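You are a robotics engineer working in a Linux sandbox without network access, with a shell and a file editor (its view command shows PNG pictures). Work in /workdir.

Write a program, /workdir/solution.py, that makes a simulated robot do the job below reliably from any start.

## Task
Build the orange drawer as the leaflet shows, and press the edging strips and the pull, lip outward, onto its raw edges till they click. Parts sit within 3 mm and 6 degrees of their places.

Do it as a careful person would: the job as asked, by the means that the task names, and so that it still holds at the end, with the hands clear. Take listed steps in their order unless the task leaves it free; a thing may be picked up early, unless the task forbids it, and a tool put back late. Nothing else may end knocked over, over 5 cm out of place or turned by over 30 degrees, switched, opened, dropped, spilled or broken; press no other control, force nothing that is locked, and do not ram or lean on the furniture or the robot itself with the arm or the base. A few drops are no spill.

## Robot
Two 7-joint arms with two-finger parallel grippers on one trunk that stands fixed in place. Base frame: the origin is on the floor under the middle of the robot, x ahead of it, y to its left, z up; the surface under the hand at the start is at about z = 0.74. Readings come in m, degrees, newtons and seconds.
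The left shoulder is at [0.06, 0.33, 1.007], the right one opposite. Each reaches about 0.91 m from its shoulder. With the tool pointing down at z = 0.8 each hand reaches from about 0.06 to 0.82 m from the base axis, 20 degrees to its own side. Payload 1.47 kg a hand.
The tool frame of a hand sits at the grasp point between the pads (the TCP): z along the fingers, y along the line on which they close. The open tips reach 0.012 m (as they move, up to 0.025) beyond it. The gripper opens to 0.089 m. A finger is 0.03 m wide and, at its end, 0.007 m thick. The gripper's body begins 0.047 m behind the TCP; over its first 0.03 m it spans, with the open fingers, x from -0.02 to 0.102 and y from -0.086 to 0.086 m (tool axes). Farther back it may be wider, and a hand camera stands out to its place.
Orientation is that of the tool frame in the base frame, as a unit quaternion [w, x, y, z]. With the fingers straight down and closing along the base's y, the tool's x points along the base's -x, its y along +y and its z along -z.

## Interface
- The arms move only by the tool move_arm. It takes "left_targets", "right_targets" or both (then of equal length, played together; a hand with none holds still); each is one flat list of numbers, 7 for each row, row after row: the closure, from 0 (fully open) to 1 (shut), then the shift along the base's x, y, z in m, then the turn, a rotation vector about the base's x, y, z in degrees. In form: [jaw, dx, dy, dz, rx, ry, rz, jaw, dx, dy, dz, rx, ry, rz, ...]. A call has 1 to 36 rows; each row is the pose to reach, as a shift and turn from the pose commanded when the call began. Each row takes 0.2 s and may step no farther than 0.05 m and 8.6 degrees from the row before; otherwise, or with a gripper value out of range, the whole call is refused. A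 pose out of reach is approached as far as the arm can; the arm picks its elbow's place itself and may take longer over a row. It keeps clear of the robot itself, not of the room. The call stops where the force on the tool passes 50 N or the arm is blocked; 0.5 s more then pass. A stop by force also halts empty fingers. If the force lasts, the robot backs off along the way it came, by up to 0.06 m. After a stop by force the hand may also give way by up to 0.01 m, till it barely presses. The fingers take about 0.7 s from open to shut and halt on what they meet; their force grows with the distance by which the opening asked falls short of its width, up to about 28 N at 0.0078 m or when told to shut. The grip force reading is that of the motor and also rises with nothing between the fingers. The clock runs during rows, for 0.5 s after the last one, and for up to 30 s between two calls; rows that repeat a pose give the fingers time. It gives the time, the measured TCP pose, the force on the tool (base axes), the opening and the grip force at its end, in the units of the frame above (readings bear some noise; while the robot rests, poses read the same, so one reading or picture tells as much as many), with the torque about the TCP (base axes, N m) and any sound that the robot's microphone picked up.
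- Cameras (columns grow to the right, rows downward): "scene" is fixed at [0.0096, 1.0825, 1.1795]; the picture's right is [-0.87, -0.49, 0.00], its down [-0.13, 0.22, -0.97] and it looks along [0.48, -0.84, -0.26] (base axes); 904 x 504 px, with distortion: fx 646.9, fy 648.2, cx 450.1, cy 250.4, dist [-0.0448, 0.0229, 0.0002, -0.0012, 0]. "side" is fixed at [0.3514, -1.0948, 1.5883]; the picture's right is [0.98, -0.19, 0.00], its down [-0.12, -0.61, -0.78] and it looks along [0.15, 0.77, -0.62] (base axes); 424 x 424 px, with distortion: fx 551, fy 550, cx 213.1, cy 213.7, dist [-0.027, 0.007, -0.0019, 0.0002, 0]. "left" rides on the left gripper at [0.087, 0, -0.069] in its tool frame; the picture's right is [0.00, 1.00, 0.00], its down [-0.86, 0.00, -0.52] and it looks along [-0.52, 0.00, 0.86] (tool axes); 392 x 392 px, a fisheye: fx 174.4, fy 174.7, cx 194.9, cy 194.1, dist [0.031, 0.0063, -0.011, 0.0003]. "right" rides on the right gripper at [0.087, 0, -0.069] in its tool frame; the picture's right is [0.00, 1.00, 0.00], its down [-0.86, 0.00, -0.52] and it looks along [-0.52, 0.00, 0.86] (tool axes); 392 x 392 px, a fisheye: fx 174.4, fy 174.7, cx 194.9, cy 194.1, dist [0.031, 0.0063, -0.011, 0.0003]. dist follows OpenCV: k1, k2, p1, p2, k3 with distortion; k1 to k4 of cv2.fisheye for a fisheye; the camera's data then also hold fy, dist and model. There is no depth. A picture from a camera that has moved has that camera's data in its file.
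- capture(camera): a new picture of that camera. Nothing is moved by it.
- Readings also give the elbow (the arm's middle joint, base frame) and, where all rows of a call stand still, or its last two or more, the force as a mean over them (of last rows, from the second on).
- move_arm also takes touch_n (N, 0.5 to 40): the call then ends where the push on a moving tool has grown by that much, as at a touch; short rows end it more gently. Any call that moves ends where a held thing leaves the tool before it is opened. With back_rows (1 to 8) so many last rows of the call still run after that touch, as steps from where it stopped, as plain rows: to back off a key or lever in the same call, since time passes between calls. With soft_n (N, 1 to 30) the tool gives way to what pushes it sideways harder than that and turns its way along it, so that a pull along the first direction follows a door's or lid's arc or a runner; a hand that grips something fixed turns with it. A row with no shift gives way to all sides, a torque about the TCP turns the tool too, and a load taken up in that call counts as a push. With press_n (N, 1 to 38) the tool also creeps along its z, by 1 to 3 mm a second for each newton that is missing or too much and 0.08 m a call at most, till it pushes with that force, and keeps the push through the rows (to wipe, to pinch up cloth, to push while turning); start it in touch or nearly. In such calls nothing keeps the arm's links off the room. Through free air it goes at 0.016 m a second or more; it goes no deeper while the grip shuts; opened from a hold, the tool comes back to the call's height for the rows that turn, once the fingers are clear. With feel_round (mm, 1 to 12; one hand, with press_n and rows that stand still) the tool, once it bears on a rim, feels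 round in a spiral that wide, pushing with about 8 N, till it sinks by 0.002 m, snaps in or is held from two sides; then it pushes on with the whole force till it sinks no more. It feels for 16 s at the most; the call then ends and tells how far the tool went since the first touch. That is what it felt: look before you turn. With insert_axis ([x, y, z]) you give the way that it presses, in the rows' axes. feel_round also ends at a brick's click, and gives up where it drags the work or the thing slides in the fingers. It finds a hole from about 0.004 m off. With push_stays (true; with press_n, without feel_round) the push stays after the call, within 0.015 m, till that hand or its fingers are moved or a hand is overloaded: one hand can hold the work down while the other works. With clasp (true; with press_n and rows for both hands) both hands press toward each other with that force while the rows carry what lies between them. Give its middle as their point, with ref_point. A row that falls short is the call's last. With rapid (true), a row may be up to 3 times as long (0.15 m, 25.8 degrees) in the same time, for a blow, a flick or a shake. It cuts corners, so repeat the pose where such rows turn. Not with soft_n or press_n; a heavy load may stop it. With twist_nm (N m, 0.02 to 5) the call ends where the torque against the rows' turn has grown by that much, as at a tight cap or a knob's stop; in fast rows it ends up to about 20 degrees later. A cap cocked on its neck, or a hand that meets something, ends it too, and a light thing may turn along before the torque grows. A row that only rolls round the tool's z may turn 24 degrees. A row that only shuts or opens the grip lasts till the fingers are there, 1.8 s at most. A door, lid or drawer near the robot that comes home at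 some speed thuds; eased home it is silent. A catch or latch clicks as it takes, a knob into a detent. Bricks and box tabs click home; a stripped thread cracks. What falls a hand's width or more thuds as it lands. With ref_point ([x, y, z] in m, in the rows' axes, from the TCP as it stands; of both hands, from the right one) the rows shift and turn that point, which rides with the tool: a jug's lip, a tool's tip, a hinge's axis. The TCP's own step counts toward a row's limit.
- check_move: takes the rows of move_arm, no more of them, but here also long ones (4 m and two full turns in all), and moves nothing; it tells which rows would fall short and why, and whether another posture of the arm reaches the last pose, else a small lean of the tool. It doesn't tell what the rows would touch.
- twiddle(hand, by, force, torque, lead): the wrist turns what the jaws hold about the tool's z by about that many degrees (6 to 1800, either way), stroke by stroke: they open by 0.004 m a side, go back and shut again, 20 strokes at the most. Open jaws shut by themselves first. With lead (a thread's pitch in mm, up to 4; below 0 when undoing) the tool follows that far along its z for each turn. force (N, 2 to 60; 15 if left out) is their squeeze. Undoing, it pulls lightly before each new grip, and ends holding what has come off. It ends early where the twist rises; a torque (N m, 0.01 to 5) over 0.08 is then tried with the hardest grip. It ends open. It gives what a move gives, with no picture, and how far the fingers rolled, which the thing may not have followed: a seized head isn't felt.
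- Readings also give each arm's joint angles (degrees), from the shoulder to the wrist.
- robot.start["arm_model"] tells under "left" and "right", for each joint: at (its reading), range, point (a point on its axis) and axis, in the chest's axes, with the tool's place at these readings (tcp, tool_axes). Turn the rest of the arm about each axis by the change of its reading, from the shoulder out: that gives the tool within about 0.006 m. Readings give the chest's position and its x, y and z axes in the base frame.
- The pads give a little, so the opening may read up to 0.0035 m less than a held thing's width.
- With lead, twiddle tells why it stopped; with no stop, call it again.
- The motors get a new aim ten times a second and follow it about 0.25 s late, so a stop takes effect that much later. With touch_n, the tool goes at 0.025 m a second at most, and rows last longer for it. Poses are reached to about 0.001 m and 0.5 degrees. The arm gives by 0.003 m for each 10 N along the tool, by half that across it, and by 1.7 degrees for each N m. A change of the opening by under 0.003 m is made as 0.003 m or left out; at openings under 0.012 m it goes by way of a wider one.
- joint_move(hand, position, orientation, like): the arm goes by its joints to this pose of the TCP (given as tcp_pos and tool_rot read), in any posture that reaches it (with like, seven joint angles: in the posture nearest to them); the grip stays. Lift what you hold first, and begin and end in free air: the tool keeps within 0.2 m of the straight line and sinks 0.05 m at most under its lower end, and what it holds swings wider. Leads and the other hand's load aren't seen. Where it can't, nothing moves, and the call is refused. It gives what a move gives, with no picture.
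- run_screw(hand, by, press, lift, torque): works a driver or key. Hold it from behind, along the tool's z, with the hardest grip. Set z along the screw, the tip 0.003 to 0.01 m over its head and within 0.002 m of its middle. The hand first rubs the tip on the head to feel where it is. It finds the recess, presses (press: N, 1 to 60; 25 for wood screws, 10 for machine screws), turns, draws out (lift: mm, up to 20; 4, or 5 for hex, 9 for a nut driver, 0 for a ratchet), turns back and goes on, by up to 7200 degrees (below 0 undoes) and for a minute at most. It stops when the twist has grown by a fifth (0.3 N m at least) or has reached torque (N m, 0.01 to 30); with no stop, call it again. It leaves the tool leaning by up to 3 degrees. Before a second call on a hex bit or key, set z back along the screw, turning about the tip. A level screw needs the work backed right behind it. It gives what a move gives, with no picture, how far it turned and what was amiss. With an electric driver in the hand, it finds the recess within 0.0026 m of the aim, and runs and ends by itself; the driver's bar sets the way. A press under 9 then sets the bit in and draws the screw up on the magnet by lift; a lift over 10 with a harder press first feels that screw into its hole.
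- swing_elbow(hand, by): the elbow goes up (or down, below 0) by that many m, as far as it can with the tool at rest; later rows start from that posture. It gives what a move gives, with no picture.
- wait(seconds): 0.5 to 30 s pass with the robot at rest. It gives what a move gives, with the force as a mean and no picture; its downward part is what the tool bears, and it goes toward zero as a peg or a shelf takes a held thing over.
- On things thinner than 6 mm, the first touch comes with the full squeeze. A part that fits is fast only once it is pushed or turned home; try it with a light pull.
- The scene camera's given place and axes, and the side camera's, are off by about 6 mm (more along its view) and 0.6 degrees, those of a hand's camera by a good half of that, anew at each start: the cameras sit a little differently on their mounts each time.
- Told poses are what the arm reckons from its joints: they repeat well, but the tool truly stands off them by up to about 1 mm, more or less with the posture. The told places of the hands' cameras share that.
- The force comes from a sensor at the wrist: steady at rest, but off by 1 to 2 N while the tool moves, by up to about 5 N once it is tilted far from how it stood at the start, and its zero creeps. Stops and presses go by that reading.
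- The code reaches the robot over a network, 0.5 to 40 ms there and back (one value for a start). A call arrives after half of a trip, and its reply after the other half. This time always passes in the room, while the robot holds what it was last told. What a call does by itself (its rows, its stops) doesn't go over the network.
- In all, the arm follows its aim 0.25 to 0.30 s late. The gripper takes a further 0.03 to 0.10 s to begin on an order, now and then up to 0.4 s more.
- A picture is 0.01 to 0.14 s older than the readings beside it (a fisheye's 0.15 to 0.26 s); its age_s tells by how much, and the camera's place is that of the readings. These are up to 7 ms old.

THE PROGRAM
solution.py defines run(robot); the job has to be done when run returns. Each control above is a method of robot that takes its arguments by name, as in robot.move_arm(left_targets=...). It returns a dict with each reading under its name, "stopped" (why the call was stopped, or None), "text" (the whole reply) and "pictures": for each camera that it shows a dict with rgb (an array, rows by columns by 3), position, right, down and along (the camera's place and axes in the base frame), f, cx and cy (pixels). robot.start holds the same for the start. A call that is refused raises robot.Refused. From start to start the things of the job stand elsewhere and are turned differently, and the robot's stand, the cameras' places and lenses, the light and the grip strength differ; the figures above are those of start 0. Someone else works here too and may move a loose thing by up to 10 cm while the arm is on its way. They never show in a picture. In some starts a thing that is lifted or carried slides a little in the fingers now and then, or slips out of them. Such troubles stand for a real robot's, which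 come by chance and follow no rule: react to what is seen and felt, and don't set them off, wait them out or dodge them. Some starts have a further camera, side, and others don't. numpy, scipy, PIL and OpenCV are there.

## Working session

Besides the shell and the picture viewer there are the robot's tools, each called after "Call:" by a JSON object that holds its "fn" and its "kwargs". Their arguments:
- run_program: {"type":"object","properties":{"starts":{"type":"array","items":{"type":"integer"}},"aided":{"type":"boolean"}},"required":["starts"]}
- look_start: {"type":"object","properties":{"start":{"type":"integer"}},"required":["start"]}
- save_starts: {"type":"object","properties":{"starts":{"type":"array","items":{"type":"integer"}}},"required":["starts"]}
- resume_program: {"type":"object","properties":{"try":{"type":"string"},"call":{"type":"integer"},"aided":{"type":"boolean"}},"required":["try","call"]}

Start 0 reads:
time_s: 0.0
left_tcp_pos: [0.4585, 0.0612, 0.9814]
left_tool_rot: [0.0, 0.001, 1.0, 0.0]
left_force: [0.0, 0.0, 0.0]
left_torque: [0.0, 0.0, 0.0]
left_grip_width: 0.0889
left_gripper_force: 0.0
left_joint angles: [28.7, 1.6, 5.4, 112.7, -0.2, 65.7, -146.0]
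left_elbow: [0.1109, 0.297, 1.2981]
right_tcp_pos: [0.4788, -0.4276, 1.0283]
right_tool_rot: [0.001, 0.0, 1.0, 0.0]
right_force: [0.0, 0.0, 0.0]
right_torque: [0.0, 0.0, 0.0]
right_grip_width: 0.0889
right_gripper_force: 0.1
right_joint angles: [-61.8, -13.5, 44.1, 116.8, 9.8, 73.2, 158.7]
right_elbow: [0.0769, -0.2851, 1.3009]
chest position: [0.0002, -0.0, 1.0071]
chest axes: [[1.0, -0.0004, 0.0], [0.0004, 1.0, 0.0], [0.0, 0.0, 1.0]]
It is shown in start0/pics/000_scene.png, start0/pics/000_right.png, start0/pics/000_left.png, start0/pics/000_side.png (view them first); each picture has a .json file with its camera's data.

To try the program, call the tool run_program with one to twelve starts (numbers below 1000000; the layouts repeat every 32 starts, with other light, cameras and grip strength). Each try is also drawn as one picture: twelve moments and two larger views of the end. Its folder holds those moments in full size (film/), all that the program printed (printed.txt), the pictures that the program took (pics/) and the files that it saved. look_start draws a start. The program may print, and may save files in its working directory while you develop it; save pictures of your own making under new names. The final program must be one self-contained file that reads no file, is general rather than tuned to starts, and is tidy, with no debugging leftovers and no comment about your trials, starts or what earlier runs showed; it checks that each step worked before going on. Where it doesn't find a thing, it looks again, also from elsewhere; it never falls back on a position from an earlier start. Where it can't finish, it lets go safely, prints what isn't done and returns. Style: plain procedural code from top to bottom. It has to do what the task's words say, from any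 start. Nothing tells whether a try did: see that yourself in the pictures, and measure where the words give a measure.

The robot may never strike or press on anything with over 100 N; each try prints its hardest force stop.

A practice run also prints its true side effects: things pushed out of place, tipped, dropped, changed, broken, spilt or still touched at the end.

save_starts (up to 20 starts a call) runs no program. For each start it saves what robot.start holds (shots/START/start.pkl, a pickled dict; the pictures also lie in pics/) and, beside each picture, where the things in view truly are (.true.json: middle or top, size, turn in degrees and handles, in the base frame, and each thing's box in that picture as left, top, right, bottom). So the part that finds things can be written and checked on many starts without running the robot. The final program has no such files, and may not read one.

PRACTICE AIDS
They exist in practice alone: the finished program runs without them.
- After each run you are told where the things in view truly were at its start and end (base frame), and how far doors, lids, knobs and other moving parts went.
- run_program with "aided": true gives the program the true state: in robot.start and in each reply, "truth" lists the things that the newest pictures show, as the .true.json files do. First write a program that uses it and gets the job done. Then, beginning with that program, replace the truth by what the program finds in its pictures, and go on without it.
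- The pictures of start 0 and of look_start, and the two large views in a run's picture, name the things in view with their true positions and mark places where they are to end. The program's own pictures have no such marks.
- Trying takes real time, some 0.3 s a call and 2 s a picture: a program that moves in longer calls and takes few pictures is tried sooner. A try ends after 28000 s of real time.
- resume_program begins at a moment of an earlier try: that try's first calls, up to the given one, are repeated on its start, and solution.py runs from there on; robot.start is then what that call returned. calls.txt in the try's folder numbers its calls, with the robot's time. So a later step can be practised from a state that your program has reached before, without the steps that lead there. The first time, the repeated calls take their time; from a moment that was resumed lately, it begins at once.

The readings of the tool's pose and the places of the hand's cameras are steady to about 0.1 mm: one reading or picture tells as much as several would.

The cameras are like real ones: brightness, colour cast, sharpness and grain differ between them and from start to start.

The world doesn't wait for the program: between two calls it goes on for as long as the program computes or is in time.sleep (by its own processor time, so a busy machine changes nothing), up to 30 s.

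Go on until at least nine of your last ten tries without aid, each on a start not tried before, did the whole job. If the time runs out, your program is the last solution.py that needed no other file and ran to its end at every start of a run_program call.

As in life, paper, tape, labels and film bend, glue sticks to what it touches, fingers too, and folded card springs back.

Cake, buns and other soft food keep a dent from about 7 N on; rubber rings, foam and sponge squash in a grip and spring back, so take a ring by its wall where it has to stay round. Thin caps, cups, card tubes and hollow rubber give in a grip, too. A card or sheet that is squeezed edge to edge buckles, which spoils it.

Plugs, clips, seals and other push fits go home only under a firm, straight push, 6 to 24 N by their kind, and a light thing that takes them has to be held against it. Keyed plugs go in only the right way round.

```bash
cd /workdir; ls -laR . | head -50; cat start0/pics/*.json; nproc; free -g; python3 -c "import cv2, scipy, numpy; print(cv2.__version__, scipy.__version__, numpy.__version__)"
```

```text
.:
total 16
drwxr-xr-x  4 agent agent 4096 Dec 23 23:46 .
drwxr-xr-x 22 root  root  4096 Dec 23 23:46 ..
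drwxr-xr-x  2 agent agent 4096 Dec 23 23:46 pics
drwxr-xr-x  3 agent agent 4096 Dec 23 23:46 start0

./pics:
total 8
drwxr-xr-x 2 agent agent 4096 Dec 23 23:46 .
drwxr-xr-x 4 agent agent 4096 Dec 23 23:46 ..

./start0:
total 12
drwxr-xr-x 3 agent agent 4096 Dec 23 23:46 .
drwxr-xr-x 4 agent agent 4096 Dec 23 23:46 ..
drwxr-xr-x 2 agent agent 4096 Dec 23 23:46 pics

./start0/pics:
total 1380
drwxr-xr-x 2 agent agent   4096 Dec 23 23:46 .
drwxr-xr-x 3 agent agent   4096 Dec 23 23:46 ..
-rw-r--r-- 1 agent agent    265 Jan  1  1970 000_left.json
-rw-r--r-- 1 agent agent 207664 Jan  1  1970 000_left.png
-rw-r--r-- 1 agent agent    268 Jan  1  1970 000_right.json
-rw-r--r-- 1 agent agent 235517 Jan  1  1970 000_right.png
-rw-r--r-- 1 agent agent    278 Jan  1  1970 000_scene.json
-rw-r--r-- 1 agent agent 666483 Jan  1  1970 000_scene.png
-rw-r--r-- 1 agent agent    276 Jan  1  1970 000_side.json
-rw-r--r-- 1 agent agent 272614 Jan  1  1970 000_side.png
{"position": [0.372, 0.0603, 1.0511], "right": [0.0003, 1.0, -0.0], "down": [0.856, -0.0003, 0.5168], "along": [0.5168, -0.0001, -0.856], "f": 174.4, "cx": 194.9, "cy": 194.1, "fy": 174.7, "dist": [0.031, 0.0063, -0.011, 0.0003], "model": "fisheye", "age_s": 0.236}{"position": [0.3925, -0.4272, 1.098], "right": [-0.001, 1.0, -0.0002], "down": [0.8553, 0.001, 0.5181], "along": [0.5181, 0.0002, -0.8553], "f": 174.4, "cx": 194.9, "cy": 194.1, "fy": 174.7, "dist": [0.031, 0.0063, -0.011, 0.0003], "model": "fisheye", "age_s": 0.212}{"position": [0.0096, 1.0825, 1.1795], "right": [-0.8693, -0.4943, 0.0], "down": [-0.1261, 0.2218, -0.9669], "along": [0.4779, -0.8405, -0.2551], "f": 646.9, "cx": 450.1, "cy": 250.4, "fy": 648.2, "dist": [-0.0448, 0.0229, 0.0002, -0.0012, 0], "model": "radial", "age_s": 0.032}{"position": [0.3514, -1.0948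, 1.5883], "right": [0.9815, -0.1915, 0.0], "down": [-0.1195, -0.6127, -0.7812], "along": [0.1496, 0.7668, -0.6242], "f": 551.0, "cx": 213.1, "cy": 213.7, "fy": 550.0, "dist": [-0.027, 0.007, -0.0019, 0.0002, 0], "model": "radial", "age_s": 0.031}2
               total        used        free      shared  buff/cache   available
Mem:               3           0           3           0           0           3
Swap:              0           0           0
4.12.0 1.16.1 2.3.5
```

View /workdir/start0/pics/000_scene.png

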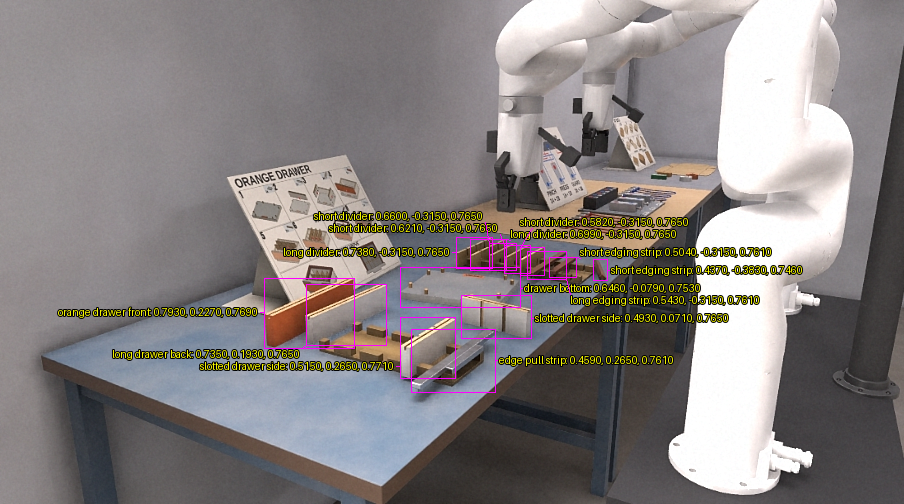

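View /workdir/start0/pics/000_right.png

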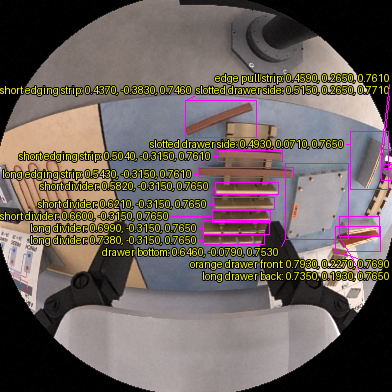

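View /workdir/start0/pics/000_left.png

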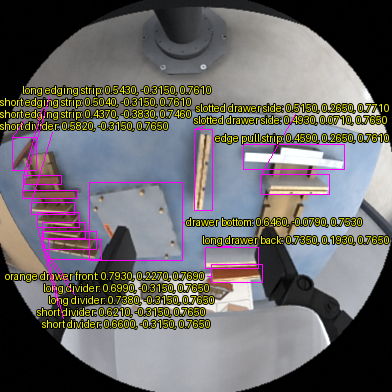

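View /workdir/start0/pics/000_side.png

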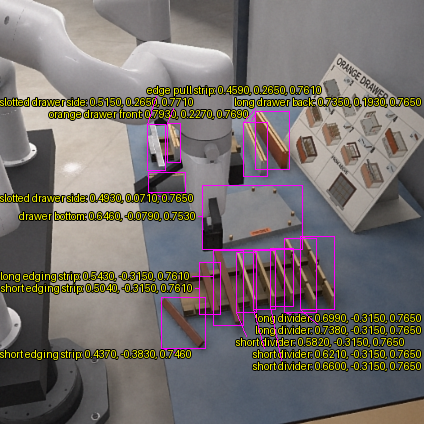

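Call:
{"fn": "save_starts", "kwargs": {"starts": [0,1,2,3,4,5,6,7,8,9,10,11,12,13,14,15,16,17,18,19]}}

```text
shots/0: start.pkl, pics/000_scene.true.json, pics/000_right.true.json, pics/000_left.true.json, pics/000_side.true.json
shots/1: start.pkl, pics/000_scene.true.json, pics/000_right.true.json, pics/000_left.true.json, pics/000_side.true.json
shots/2: start.pkl, pics/000_scene.true.json, pics/000_right.true.json, pics/000_left.true.json, pics/000_side.true.json
shots/3: start.pkl, pics/000_scene.true.json, pics/000_right.true.json, pics/000_left.true.json, pics/000_side.true.json
shots/4: start.pkl, pics/000_scene.true.json, pics/000_right.true.json, pics/000_left.true.json, pics/000_side.true.json
shots/5: start.pkl, pics/000_scene.true.json, pics/000_right.true.json, pics/000_left.true.json, pics/000_side.true.json
shots/6: start.pkl, pics/000_scene.true.json, pics/000_right.true.json, pics/000_left.true.json, pics/000_side.true.json
shots/7: start.pkl, pics/000_scene.true.json, pics/000_right.true.json, pics/000_left.true.json, pics/000_side.true.json
shots/8: start.pkl, pics/000_scene.true.json, pics/000_right.true.json, pics/000_left.true.json, pics/000_side.true.json
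shots/9: start.pkl, pics/000_scene.true.json, pics/000_right.true.json, pics/000_left.true.json, pics/000_side.true.json
shots/10: start.pkl, pics/000_scene.true.json, pics/000_right.true.json, pics/000_left.true.json, pics/000_side.true.json
shots/11: start.pkl, pics/000_scene.true.json, pics/000_right.true.json, pics/000_left.true.json, pics/000_side.true.json
shots/12: start.pkl, pics/000_scene.true.json, pics/000_right.true.json, pics/000_left.true.json, pics/000_side.true.json
shots/13: start.pkl, pics/000_scene.true.json, pics/000_right.true.json, pics/000_left.true.json, pics/000_side.true.json
shots/14: start.pkl, pics/000_scene.true.json, pics/000_right.true.json, pics/000_left.true.json, pics/000_side.true.json
shots/15: start.pkl, pics/000_scene.true.json, pics/000_right.true.json, pics/000_left.true.json, pics/000_side.true.json
shots/16: start.pkl, pics/000_scene.true.json, pics/000_right.true.json, pics/000_left.true.json, pics/000_side.true.json
shots/17: start.pkl, pics/000_scene.true.json, pics/000_right.true.json, pics/000_left.true.json, pics/000_side.true.json
shots/18: start.pkl, pics/000_scene.true.json, pics/000_right.true.json, pics/000_left.true.json, pics/000_side.true.json
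shots/19: start.pkl, pics/000_scene.true.json, pics/000_right.true.json, pics/000_left.true.json, pics/000_side.true.json
```

```bash
cd /workdir; ls -R shots/0; cat shots/0/pics/000_scene.true.json; python3 -c "
import pickle
d=pickle.load(open('shots/0/start.pkl','rb'))
for k,v in d.items():
    if k=='pictures':
        for c,p in v.items(): print(c,{a:(b.shape if hasattr(b,'shape') else b) for a,b in p.items()})
    else: print(k,v)
"
```

```text
shots/0:
pics
start.pkl

shots/0/pics:
000_left.json
000_left.png
000_left.true.json
000_right.json
000_right.png
000_right.true.json
000_scene.json
000_scene.png
000_scene.true.json
000_side.json
000_side.png
000_side.true.json
{"time_s": 0.0, "things": [{"name": "drawer bottom", "centre": [0.646, -0.079, 0.753], "size": [0.212, 0.172, 0.027], "yaw": 9.0, "tilt": 0, "foot_top_z": [0.74, 0.767], "box": [400, 267, 520, 307]}, {"name": "orange drawer front", "centre": [0.793, 0.227, 0.769], "size": [0.236, 0.018, 0.058], "yaw": -87.0, "tilt": 0, "foot_top_z": [0.74, 0.798], "box": [264, 278, 354, 348]}, {"name": "long drawer back", "centre": [0.735, 0.193, 0.765], "size": [0.212, 0.016, 0.05], "yaw": -91.0, "tilt": 0, "foot_top_z": [0.74, 0.79], "box": [306, 284, 386, 345]}, {"name": "slotted drawer side", "centre": [0.493, 0.071, 0.765], "size": [0.139, 0.016, 0.05], "yaw": -5.0, "tilt": 0, "foot_top_z": [0.74, 0.79], "box": [461, 295, 531, 338]}, {"name": "slotted drawer side", "centre": [0.515, 0.265, 0.771], "size": [0.139, 0.016, 0.05], "yaw": -90.0, "tilt": 0, "foot_top_z": [0.746, 0.796], "box": [400, 317, 455, 378]}, {"name": "long divider", "centre": [0.699, -0.315, 0.765], "size": [0.187, 0.006, 0.038], "yaw": -90.0, "tilt": 0, "foot_top_z": [0.746, 0.784], "box": [470, 239, 506, 270]}, {"name": "long divider", "centre":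 [0.738, -0.315, 0.765], "size": [0.187, 0.006, 0.038], "yaw": -90.0, "tilt": 0, "foot_top_z": [0.746, 0.784], "box": [456, 237, 492, 268]}, {"name": "short divider", "centre": [0.582, -0.315, 0.765], "size": [0.139, 0.006, 0.038], "yaw": -90.0, "tilt": 0, "foot_top_z": [0.746, 0.784], "box": [520, 247, 544, 275]}, {"name": "short divider", "centre": [0.621, -0.315, 0.765], "size": [0.139, 0.006, 0.038], "yaw": -90.0, "tilt": 0, "foot_top_z": [0.746, 0.784], "box": [504, 245, 530, 273]}, {"name": "short divider", "centre": [0.66, -0.315, 0.765], "size": [0.139, 0.006, 0.038], "yaw": -90.0, "tilt": 0, "foot_top_z": [0.746, 0.784], "box": [489, 243, 516, 270]}, {"name": "short edging strip", "centre": [0.437, -0.383, 0.746], "size": [0.139, 0.016, 0.015], "yaw": 114.0, "tilt": 39, "foot_top_z": [0.735, 0.757], "box": [593, 259, 607, 280]}, {"name": "short edging strip", "centre": [0.504, -0.315, 0.761], "size": [0.139, 0.016, 0.015], "yaw": -90.0, "tilt": 0, "foot_top_z": [0.754, 0.769], "box": [549, 257, 576, 277]}, {"name": "long edging strip", "centre": [0.543, -0.315, 0.761], "size": [0.212, 0.016, 0.015], "yaw": -90.0, "tilt": 0, "foot_top_z": [0.754, 0.769], "box": [527, 251, 566, 279]}, {"name": "edge pull strip", "centre": [0.459, 0.265, 0.761], "size": [0.236, 0.031, 0.015], "yaw": -90.0, "tilt": 0, "foot_top_z": [0.754, 0.769], "box": [411, 329, 495, 392]}]}stopped None
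text time_s: 0.0
left_tcp_pos: [0.4585, 0.0612, 0.9814]
left_tool_rot: [0.0, 0.001, 1.0, 0.0]
left_force: [0.0, 0.0, 0.0]
left_torque: [0.0, 0.0, 0.0]
left_grip_width: 0.0889
left_gripper_force: 0.0
left_joint angles: [28.7, 1.6, 5.4, 112.7, -0.2, 65.7, -146.0]
left_elbow: [0.1109, 0.297, 1.2981]
right_tcp_pos: [0.4788, -0.4276, 1.0283]
right_tool_rot: [0.001, 0.0, 1.0, 0.0]
right_force: [0.0, 0.0, 0.0]
right_torque: [0.0, 0.0, 0.0]
right_grip_width: 0.0889
right_gripper_force: 0.1
right_joint angles: [-61.8, -13.5, 44.1, 116.8, 9.8, 73.2, 158.7]
right_elbow: [0.0769, -0.2851, 1.3009]
chest position: [0.0002, -0.0, 1.0071]
chest axes: [[1.0, -0.0004, 0.0], [0.0004, 1.0, 0.0], [0.0, 0.0, 1.0]]
time_s 0.0
left_tcp_pos [0.4585, 0.0612, 0.9814]
left_tool_rot [0.0, 0.001, 1.0, 0.0]
left_force [0.0, 0.0, 0.0]
left_torque [0.0, 0.0, 0.0]
left_grip_width 0.0889
left_gripper_force 0.0
left_joint angles [28.7, 1.6, 5.4, 112.7, -0.2, 65.7, -146.0]
left_elbow [0.1109, 0.297, 1.2981]
right_tcp_pos [0.4788, -0.4276, 1.0283]
right_tool_rot [0.001, 0.0, 1.0, 0.0]
right_force [0.0, 0.0, 0.0]
right_torque [0.0, 0.0, 0.0]
right_grip_width 0.0889
right_gripper_force 0.1
right_joint angles [-61.8, -13.5, 44.1, 116.8, 9.8, 73.2, 158.7]
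right_elbow [0.0769, -0.2851, 1.3009]
chest position [0.0002, -0.0, 1.0071]
chest axes [[1.0, -0.0004, 0.0], [0.0004, 1.0, 0.0], [0.0, 0.0, 1.0]]
scene {'position': (3,), 'right': (3,), 'down': (3,), 'along': (3,), 'f': 646.9, 'cx': 450.1, 'cy': 250.4, 'fy': 648.2, 'dist': (5,), 'model': 'radial', 'age_s': 0.032, 'rgb': (504, 904, 3)}
right {'position': (3,), 'right': (3,), 'down': (3,), 'along': (3,), 'f': 174.4, 'cx': 194.9, 'cy': 194.1, 'fy': 174.7, 'dist': (4,), 'model': 'fisheye', 'age_s': 0.212, 'rgb': (392, 392, 3)}
left {'position': (3,), 'right': (3,), 'down': (3,), 'along': (3,), 'f': 174.4, 'cx': 194.9, 'cy': 194.1, 'fy': 174.7, 'dist': (4,), 'model': 'fisheye', 'age_s': 0.236, 'rgb': (392, 392, 3)}
side {'position': (3,), 'right': (3,), 'down': (3,), 'along': (3,), 'f': 551.0, 'cx': 213.1, 'cy': 213.7, 'fy': 550.0, 'dist': (5,), 'model': 'radial', 'age_s': 0.031, 'rgb': (424, 424, 3)}
arm_model {'left': {'at': [28.67, 1.58, 5.36, 112.7, -0.15, 65.75, -145.99], 'range': [[-175.0, 175.0], [-116.0, 118.0], [-175.0, 175.0], [-3.0, 181.0], [-175.0, 175.0], [-95.0, 178.0], [-175.0, 175.0]], 'point': [[0.06, 0.33, 0.0], [0.06, 0.33, 0.0], [0.0671, 0.3261, 0.2929], [0.1106, 0.2968, 0.2915], [0.3956, 0.104, 0.2214], [0.3956, 0.104, 0.2214], [0.4585, 0.0614, 0.1243]], 'axis': [[0.0, 0.0, -1.0], [0.4798, 0.8774, 0.0], [-0.0241, 0.0132, -0.9996], [0.5596, 0.8287, -0.0026], [-0.7549, 0.5111, 0.411], [0.5605, 0.8281, -0.0002], [0.0002, 0.0001, 1.0]], 'slides': [False, False, False, False, False, False, False], 'tcp': [0.4585, 0.0614, -0.0255], 'tool_axes': [[-1.0, 0.0013, 0.0002], [0.0013, 1.0, -0.0001], [-0.0002, -0.0001, -1.0]]}, 'right': {'at': [-61.8, -13.5, 44.13, 116.78, 9.79, 73.17, 158.69], 'range': [[-175.0, 175.0], [-116.0, 118.0], [-175.0, 175.0], [-3.0, 181.0],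 [-175.0, 175.0], [-95.0, 178.0], [-175.0, 175.0]], 'point': [[0.06, -0.33, 0.0], [0.06, -0.33, 0.0], [0.0277, -0.2697, 0.2849], [0.0772, -0.2847, 0.2937], [0.408, -0.3997, 0.268], [0.408, -0.3997, 0.268], [0.4789, -0.4273, 0.1711]], 'axis': [[0.0, 0.0, 1.0], [0.8813, 0.4726, 0.0], [-0.1103, 0.2058, 0.9724], [0.3126, 0.9359, -0.1626], [0.892, -0.348, -0.2885], [0.3635, 0.9316, 0.0002], [0.001, -0.0002, -1.0]], 'slides': [False, False, False, False, False, False, False], 'tcp': [0.4791, -0.4274, 0.0213], 'tool_axes': [[-1.0, 0.0001, -0.001], [0.0001, 1.0, -0.0002], [0.001, -0.0002, -1.0]]}}
```

Call:
{"fn": "save_starts", "kwargs": {"starts": [20,21,22,23,24,25,26,27,28,29,30,31]}}

```text
shots/20: start.pkl, pics/000_scene.true.json, pics/000_right.true.json, pics/000_left.true.json, pics/000_side.true.json
shots/21: start.pkl, pics/000_scene.true.json, pics/000_right.true.json, pics/000_left.true.json, pics/000_side.true.json
shots/22: start.pkl, pics/000_scene.true.json, pics/000_right.true.json, pics/000_left.true.json, pics/000_side.true.json
shots/23: start.pkl, pics/000_scene.true.json, pics/000_right.true.json, pics/000_left.true.json, pics/000_side.true.json
shots/24: start.pkl, pics/000_scene.true.json, pics/000_right.true.json, pics/000_left.true.json, pics/000_side.true.json
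shots/25: start.pkl, pics/000_scene.true.json, pics/000_right.true.json, pics/000_left.true.json, pics/000_side.true.json
shots/26: start.pkl, pics/000_scene.true.json, pics/000_right.true.json, pics/000_left.true.json, pics/000_side.true.json
shots/27: start.pkl, pics/000_scene.true.json, pics/000_right.true.json, pics/000_left.true.json, pics/000_side.true.json
shots/28: start.pkl, pics/000_scene.true.json, pics/000_right.true.json, pics/000_left.true.json, pics/000_side.true.json
shots/29: start.pkl, pics/000_scene.true.json, pics/000_right.true.json, pics/000_left.true.json, pics/000_side.true.json
shots/30: start.pkl, pics/000_scene.true.json, pics/000_right.true.json, pics/000_left.true.json, pics/000_side.true.json
shots/31: start.pkl, pics/000_scene.true.json, pics/000_right.true.json, pics/000_left.true.json, pics/000_side.true.json
```

```bash
cd /workdir; mkdir -p dev v; cat > dev/tr.py <<'E'
import json,pickle,glob
def truth(s):
    T={}
    for f in glob.glob(f'/workdir/shots/{s}/pics/*.true.json'):
        for t in json.load(open(f))['things']:
            T[(t['name'],tuple(t['centre']))]=t
    return sorted(T.values(),key=lambda t:(t['name'],t['centre']))
def start(s): return pickle.load(open(f'/workdir/shots/{s}/start.pkl','rb'))
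E
cd dev; python3 -c "
from tr import *
for s in range(8):
    d=start(s)
    print('==',s,d['left_tcp_pos'],d['right_tcp_pos'],d['chest position'],list(d['pictures']),d['pictures']['scene']['position'])
    for t in truth(s): print('  ',t['name'],t['centre'],t['size'],t['yaw'],t['tilt'],t['foot_top_z'],{k:v for k,v in t.items() if k not in ('name','centre','size','yaw','tilt','foot_top_z','box')})
"
```

```text
== 0 [0.4585, 0.0612, 0.9814] [0.4788, -0.4276, 1.0283] [0.0002, -0.0, 1.0071] ['scene', 'right', 'left', 'side'] [0.0096 1.0825 1.1795]
   drawer bottom [0.646, -0.079, 0.753] [0.212, 0.172, 0.027] 9.0 0 [0.74, 0.767] {}
   edge pull strip [0.459, 0.265, 0.761] [0.236, 0.031, 0.015] -90.0 0 [0.754, 0.769] {}
   long divider [0.699, -0.315, 0.765] [0.187, 0.006, 0.038] -90.0 0 [0.746, 0.784] {}
   long divider [0.738, -0.315, 0.765] [0.187, 0.006, 0.038] -90.0 0 [0.746, 0.784] {}
   long drawer back [0.735, 0.193, 0.765] [0.212, 0.016, 0.05] -91.0 0 [0.74, 0.79] {}
   long edging strip [0.543, -0.315, 0.761] [0.212, 0.016, 0.015] -90.0 0 [0.754, 0.769] {}
   orange drawer front [0.793, 0.227, 0.769] [0.236, 0.018, 0.058] -87.0 0 [0.74, 0.798] {}
   short divider [0.582, -0.315, 0.765] [0.139, 0.006, 0.038] -90.0 0 [0.746, 0.784] {}
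   short divider [0.621, -0.315, 0.765] [0.139, 0.006, 0.038] -90.0 0 [0.746, 0.784] {}
   short divider [0.66, -0.315, 0.765] [0.139, 0.006, 0.038] -90.0 0 [0.746, 0.784] {}
   short edging strip [0.437, -0.383, 0.746] [0.139, 0.016, 0.015] 114.0 39 [0.735, 0.757] {}
   short edging strip [0.504, -0.315, 0.761] [0.139, 0.016, 0.015] -90.0 0 [0.754, 0.769] {}
   slotted drawer side [0.493, 0.071, 0.765] [0.139, 0.016, 0.05] -5.0 0 [0.74, 0.79] {}
   slotted drawer side [0.515, 0.265, 0.771] [0.139, 0.016, 0.05] -90.0 0 [0.746, 0.796] {}
== 1 [0.4285, 0.1736, 1.0256] [0.4334, -0.1625, 1.0229] [0.0001, 0.0001, 1.007] ['scene', 'right', 'left', 'side'] [ 0.032  -0.6731  1.1752]
   drawer bottom [0.526, 0.096, 0.753] [0.212, 0.172, 0.027] 82.0 0 [0.74, 0.767] {}
   edge pull strip [0.409, 0.365, 0.761] [0.236, 0.031, 0.015] -90.0 0 [0.754, 0.769] {}
   long divider [0.649, -0.215, 0.765] [0.187, 0.006, 0.038] -90.0 0 [0.746, 0.784] {}
   long divider [0.688, -0.215, 0.765] [0.187, 0.006, 0.038] -90.0 0 [0.746, 0.784] {}
   long drawer back [0.575, 0.365, 0.771] [0.212, 0.016, 0.05] -90.0 0 [0.746, 0.796] {}
   long edging strip [0.493, -0.215, 0.761] [0.212, 0.016, 0.015] -90.0 0 [0.754, 0.769] {}
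   orange drawer front [0.676, 0.366, 0.769] [0.236, 0.018, 0.058] -94.0 0 [0.74, 0.798] {}
   short divider [0.532, -0.227, 0.765] [0.139, 0.006, 0.038] -89.0 0 [0.746, 0.784] {}
   short divider [0.571, -0.215, 0.765] [0.139, 0.006, 0.038] -90.0 0 [0.746, 0.784] {}
   short divider [0.61, -0.215, 0.765] [0.139, 0.006, 0.038] -90.0 0 [0.746, 0.784] {}
   short edging strip [0.355, -0.273, 0.747] [0.139, 0.016, 0.015] -87.0 0 [0.74, 0.755] {}
   short edging strip [0.415, -0.215, 0.761] [0.139, 0.016, 0.015] -90.0 0 [0.754, 0.769] {}
   slotted drawer side [0.52, 0.365, 0.771] [0.139, 0.016, 0.05] -90.0 0 [0.746, 0.796] {}
   slotted drawer side [0.669, 0.113, 0.765] [0.139, 0.016, 0.05] -85.0 0 [0.74, 0.79] {}
== 2 [0.597, 0.2363, 0.9804] [0.4412, -0.1391, 1.0212] [0.0, -0.0001, 1.0071] ['scene', 'right', 'left', 'side'] [ 0.3154 -0.713   1.0886]
   drawer bottom [0.498, 0.056, 0.753] [0.212, 0.172, 0.027] -180.0 0 [0.74, 0.767] {}
   edge pull strip [0.409, 0.415, 0.761] [0.236, 0.031, 0.015] -90.0 0 [0.754, 0.769] {}
   leaflet [0.9, 0.099, 0.873] [0.42, 0.193, 0.265] -86.0 0 [0.74, 1.005] {}
   long divider [0.649, -0.165, 0.765] [0.187, 0.006, 0.038] -90.0 0 [0.746, 0.784] {}
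   long divider [0.688, -0.165, 0.765] [0.187, 0.006, 0.038] -90.0 0 [0.746, 0.784] {}
   long drawer back [0.728, 0.129, 0.765] [0.212, 0.016, 0.05] 81.0 0 [0.74, 0.79] {}
   long edging strip [0.474, -0.071, 0.747] [0.212, 0.016, 0.015] 180.0 0 [0.74, 0.755] {}
   orange drawer front [0.63, 0.415, 0.775] [0.236, 0.018, 0.058] -90.0 0 [0.746, 0.804] {}
   short divider [0.532, -0.165, 0.765] [0.139, 0.006, 0.038] -90.0 0 [0.746, 0.784] {}
   short divider [0.571, -0.165, 0.765] [0.139, 0.006, 0.038] -90.0 0 [0.746, 0.784] {}
   short divider [0.61, -0.165, 0.765] [0.139, 0.006, 0.038] -90.0 0 [0.746, 0.784] {}
   short edging strip [0.415, -0.165, 0.761] [0.139, 0.016, 0.015] -90.0 0 [0.754, 0.769] {}
   short edging strip [0.454, -0.165, 0.761] [0.139, 0.016, 0.015] -90.0 0 [0.754, 0.769] {}
   slotted drawer side [0.52, 0.415, 0.771] [0.139, 0.016, 0.05] -90.0 0 [0.746, 0.796] {}
   slotted drawer side [0.543, 0.223, 0.765] [0.139, 0.016, 0.05] 147.0 0 [0.74, 0.79] {}
== 3 [0.447, 0.119, 1.0211] [0.5018, -0.289, 1.0129] [-0.0001, -0.0001, 1.0071] ['scene', 'right', 'left', 'side'] [ 0.2557 -0.8134  1.1944]
   drawer bottom [0.646, -0.009, 0.753] [0.212, 0.172, 0.027] -138.0 0 [0.74, 0.767] {}
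   edge pull strip [0.509, 0.265, 0.761] [0.236, 0.031, 0.015] -90.0 0 [0.754, 0.769] {}
   long divider [0.749, -0.315, 0.765] [0.187, 0.006, 0.038] -90.0 0 [0.746, 0.784] {}
   long divider [0.788, -0.315, 0.765] [0.187, 0.006, 0.038] -90.0 0 [0.746, 0.784] {}
   long drawer back [0.675, 0.258, 0.771] [0.212, 0.016, 0.05] -90.0 0 [0.746, 0.796] {}
   long edging strip [0.593, -0.315, 0.761] [0.212, 0.016, 0.015] -90.0 0 [0.754, 0.769] {}
   orange drawer front [0.73, 0.265, 0.775] [0.236, 0.018, 0.058] -90.0 0 [0.746, 0.804] {}
   short divider [0.632, -0.315, 0.765] [0.139, 0.006, 0.038] -90.0 0 [0.746, 0.784] {}
   short divider [0.671, -0.315, 0.765] [0.139, 0.006, 0.038] -90.0 0 [0.746, 0.784] {}
   short divider [0.71, -0.315, 0.765] [0.139, 0.006, 0.038] -90.0 0 [0.746, 0.784] {}
   short edging strip [0.449, -0.352, 0.747] [0.139, 0.016, 0.015] -90.0 0 [0.74, 0.755] {}
   short edging strip [0.554, -0.315, 0.761] [0.139, 0.016, 0.015] -90.0 0 [0.754, 0.769] {}
   slotted drawer side [0.565, 0.265, 0.771] [0.139, 0.016, 0.05] -90.0 0 [0.746, 0.796] {}
   slotted drawer side [0.62, 0.265, 0.771] [0.139, 0.016, 0.05] -90.0 0 [0.746, 0.796] {}
== 4 [0.3851, 0.0713, 1.0566] [0.4606, -0.359, 1.0718] [0.0, -0.0001, 1.0071] ['scene', 'right', 'left', 'side'] [0.2938 1.1317 1.4416]
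   drawer bottom [0.533, -0.101, 0.753] [0.212, 0.172, 0.027] -99.0 0 [0.74, 0.767] {}
   edge pull strip [0.375, 0.073, 0.746] [0.236, 0.031, 0.015] -90.0 16 [0.734, 0.757] {}
   long divider [0.649, -0.365, 0.765] [0.187, 0.006, 0.038] -90.0 0 [0.746, 0.784] {}
   long divider [0.688, -0.365, 0.765] [0.187, 0.006, 0.038] -90.0 0 [0.746, 0.784] {}
   long drawer back [0.575, 0.215, 0.771] [0.212, 0.016, 0.05] -90.0 0 [0.746, 0.796] {}
   long edging strip [0.493, -0.365, 0.761] [0.212, 0.016, 0.015] -90.0 0 [0.754, 0.769] {}
   orange drawer front [0.63, 0.215, 0.775] [0.236, 0.018, 0.058] -90.0 0 [0.746, 0.804] {}
   short divider [0.532, -0.365, 0.765] [0.139, 0.006, 0.038] -90.0 0 [0.746, 0.784] {}
   short divider [0.571, -0.365, 0.765] [0.139, 0.006, 0.038] -90.0 0 [0.746, 0.784] {}
   short divider [0.61, -0.365, 0.765] [0.139, 0.006, 0.038] -90.0 0 [0.746, 0.784] {}
   short edging strip [0.365, -0.331, 0.747] [0.139, 0.016, 0.015] 103.0 0 [0.74, 0.755] {}
   short edging strip [0.415, -0.365, 0.761] [0.139, 0.016, 0.015] -90.0 0 [0.754, 0.769] {}
   slotted drawer side [0.375, 0.308, 0.765] [0.139, 0.016, 0.05] -101.0 0 [0.74, 0.79] {}
   slotted drawer side [0.681, -0.024, 0.765] [0.139, 0.016, 0.05] 97.0 0 [0.74, 0.79] {}
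== 5 [0.364, 0.1452, 1.0821] [0.3413, -0.615, 1.0221] [0.0001, 0.0, 1.007] ['scene', 'right', 'left', 'side'] [4.0000e-04 8.3990e-01 1.1893e+00]
   drawer bottom [0.649, 0.074, 0.753] [0.212, 0.172, 0.027] -44.0 0 [0.74, 0.767] {}
   edge pull strip [0.52, 0.436, 0.759] [0.236, 0.031, 0.015] 90.0 6 [0.74, 0.779] {}
   long divider [0.699, -0.215, 0.765] [0.187, 0.006, 0.038] -90.0 0 [0.746, 0.784] {}
   long divider [0.738, -0.215, 0.765] [0.187, 0.006, 0.038] -90.0 0 [0.746, 0.784] {}
   long drawer back [0.625, 0.365, 0.771] [0.212, 0.016, 0.05] -90.0 0 [0.746, 0.796] {}
   long edging strip [0.787, -0.252, 0.747] [0.212, 0.016, 0.015] -90.0 0 [0.74, 0.755] {}
   orange drawer front [0.68, 0.365, 0.775] [0.236, 0.018, 0.058] -90.0 0 [0.746, 0.804] {}
   short divider [0.582, -0.215, 0.765] [0.139, 0.006, 0.038] -90.0 0 [0.746, 0.784] {}
   short divider [0.621, -0.215, 0.765] [0.139, 0.006, 0.038] -90.0 0 [0.746, 0.784] {}
   short divider [0.66, -0.215, 0.765] [0.139, 0.006, 0.038] -90.0 0 [0.746, 0.784] {}
   short edging strip [0.437, -0.016, 0.747] [0.139, 0.016, 0.015] 59.0 0 [0.74, 0.755] {}
   short edging strip [0.471, -0.217, 0.753] [0.139, 0.016, 0.015] -177.0 180 [0.746, 0.761] {}
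   slotted drawer side [0.57, 0.365, 0.771] [0.139, 0.016, 0.05] -90.0 0 [0.746, 0.796] {}
   slotted drawer side [0.878, 0.364, 0.765] [0.139, 0.016, 0.05] 103.0 0 [0.74, 0.79] {}
== 6 [0.4449, 0.1268, 1.0217] [0.4252, -0.3233, 1.069] [0.0, 0.0001, 1.0071] ['scene', 'right', 'left', 'side'] [0.2729 0.9003 1.307 ]
   drawer bottom [0.603, -0.051, 0.753] [0.212, 0.172, 0.027] 169.0 0 [0.74, 0.767] {}
   edge pull strip [0.512, 0.384, 0.76] [0.236, 0.031, 0.015] -89.0 27 [0.736, 0.784] {}
   long divider [0.649, -0.265, 0.765] [0.187, 0.006, 0.038] -90.0 0 [0.746, 0.784] {}
   long divider [0.688, -0.265, 0.765] [0.187, 0.006, 0.038] -90.0 0 [0.746, 0.784] {}
   long drawer back [0.48, 0.195, 0.765] [0.212, 0.016, 0.05] 3.0 0 [0.74, 0.79] {}
   long edging strip [0.363, -0.331, 0.747] [0.212, 0.016, 0.015] 98.0 0 [0.74, 0.755] {}
   orange drawer front [0.63, 0.315, 0.775] [0.236, 0.018, 0.058] -90.0 0 [0.746, 0.804] {}
   short divider [0.532, -0.265, 0.765] [0.139, 0.006, 0.038] -90.0 0 [0.746, 0.784] {}
   short divider [0.571, -0.265, 0.765] [0.139, 0.006, 0.038] -90.0 0 [0.746, 0.784] {}
   short divider [0.61, -0.265, 0.765] [0.139, 0.006, 0.038] -90.0 0 [0.746, 0.784] {}
   short edging strip [0.42, -0.08, 0.747] [0.139, 0.016, 0.015] -112.0 0 [0.74, 0.755] {}
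   short edging strip [0.454, -0.265, 0.761] [0.139, 0.016, 0.015] -90.0 0 [0.754, 0.769] {}
   slotted drawer side [0.465, 0.315, 0.771] [0.139, 0.016, 0.05] -90.0 0 [0.746, 0.796] {}
   slotted drawer side [0.776, 0.263, 0.765] [0.139, 0.016, 0.05] 40.0 0 [0.74, 0.79] {}
== 7 [0.4958, 0.1088, 1.0275] [0.4176, -0.3327, 1.0216] [-0.0002, -0.0001, 1.007] ['scene', 'right', 'left', 'side'] [ 0.3873 -0.9034  1.1165]
   drawer bottom [0.498, 0.011, 0.753] [0.212, 0.172, 0.027] -6.0 0 [0.74, 0.767] {}
   edge pull strip [0.333, 0.261, 0.752] [0.236, 0.031, 0.015] 98.0 45 [0.736, 0.768] {}
   leaflet [0.817, -0.118, 0.873] [0.42, 0.193, 0.265] -84.0 0 [0.74, 1.005] {}
   long divider [0.599, -0.315, 0.765] [0.187, 0.006, 0.038] -90.0 0 [0.746, 0.784] {}
   long divider [0.638, -0.315, 0.765] [0.187, 0.006, 0.038] -90.0 0 [0.746, 0.784] {}
   long drawer back [0.525, 0.265, 0.771] [0.212, 0.016, 0.05] -90.0 0 [0.746, 0.796] {}
   long edging strip [0.443, -0.315, 0.761] [0.212, 0.016, 0.015] -90.0 0 [0.754, 0.769] {}
   orange drawer front [0.681, 0.242, 0.769] [0.236, 0.018, 0.058] -82.0 0 [0.74, 0.798] {}
   short divider [0.482, -0.315, 0.765] [0.139, 0.006, 0.038] -90.0 0 [0.746, 0.784] {}
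   short divider [0.521, -0.315, 0.765] [0.139, 0.006, 0.038] -90.0 0 [0.746, 0.784] {}
   short divider [0.56, -0.315, 0.765] [0.139, 0.006, 0.038] -90.0 0 [0.746, 0.784] {}
   short edging strip [0.322, -0.349, 0.748] [0.139, 0.016, 0.015] -95.0 90 [0.74, 0.756] {}
   short edging strip [0.404, -0.315, 0.761] [0.139, 0.016, 0.015] -90.0 0 [0.754, 0.769] {}
   slotted drawer side [0.415, 0.265, 0.771] [0.139, 0.016, 0.05] -90.0 0 [0.746, 0.796] {}
   slotted drawer side [0.47, 0.265, 0.771] [0.139, 0.016, 0.05] -90.0 0 [0.746, 0.796] {}
```

```bash
cd /workdir/dev; python3 -c "
from tr import *
import numpy as np, cv2
from PIL import Image
ims=[start(s)['pictures']['scene']['rgb'] for s in range(6)]
Image.fromarray(np.vstack([np.hstack(ims[i:i+2]) for i in (0,2,4)])).save('../v/a.png')
"
```

```text
(no output)
```

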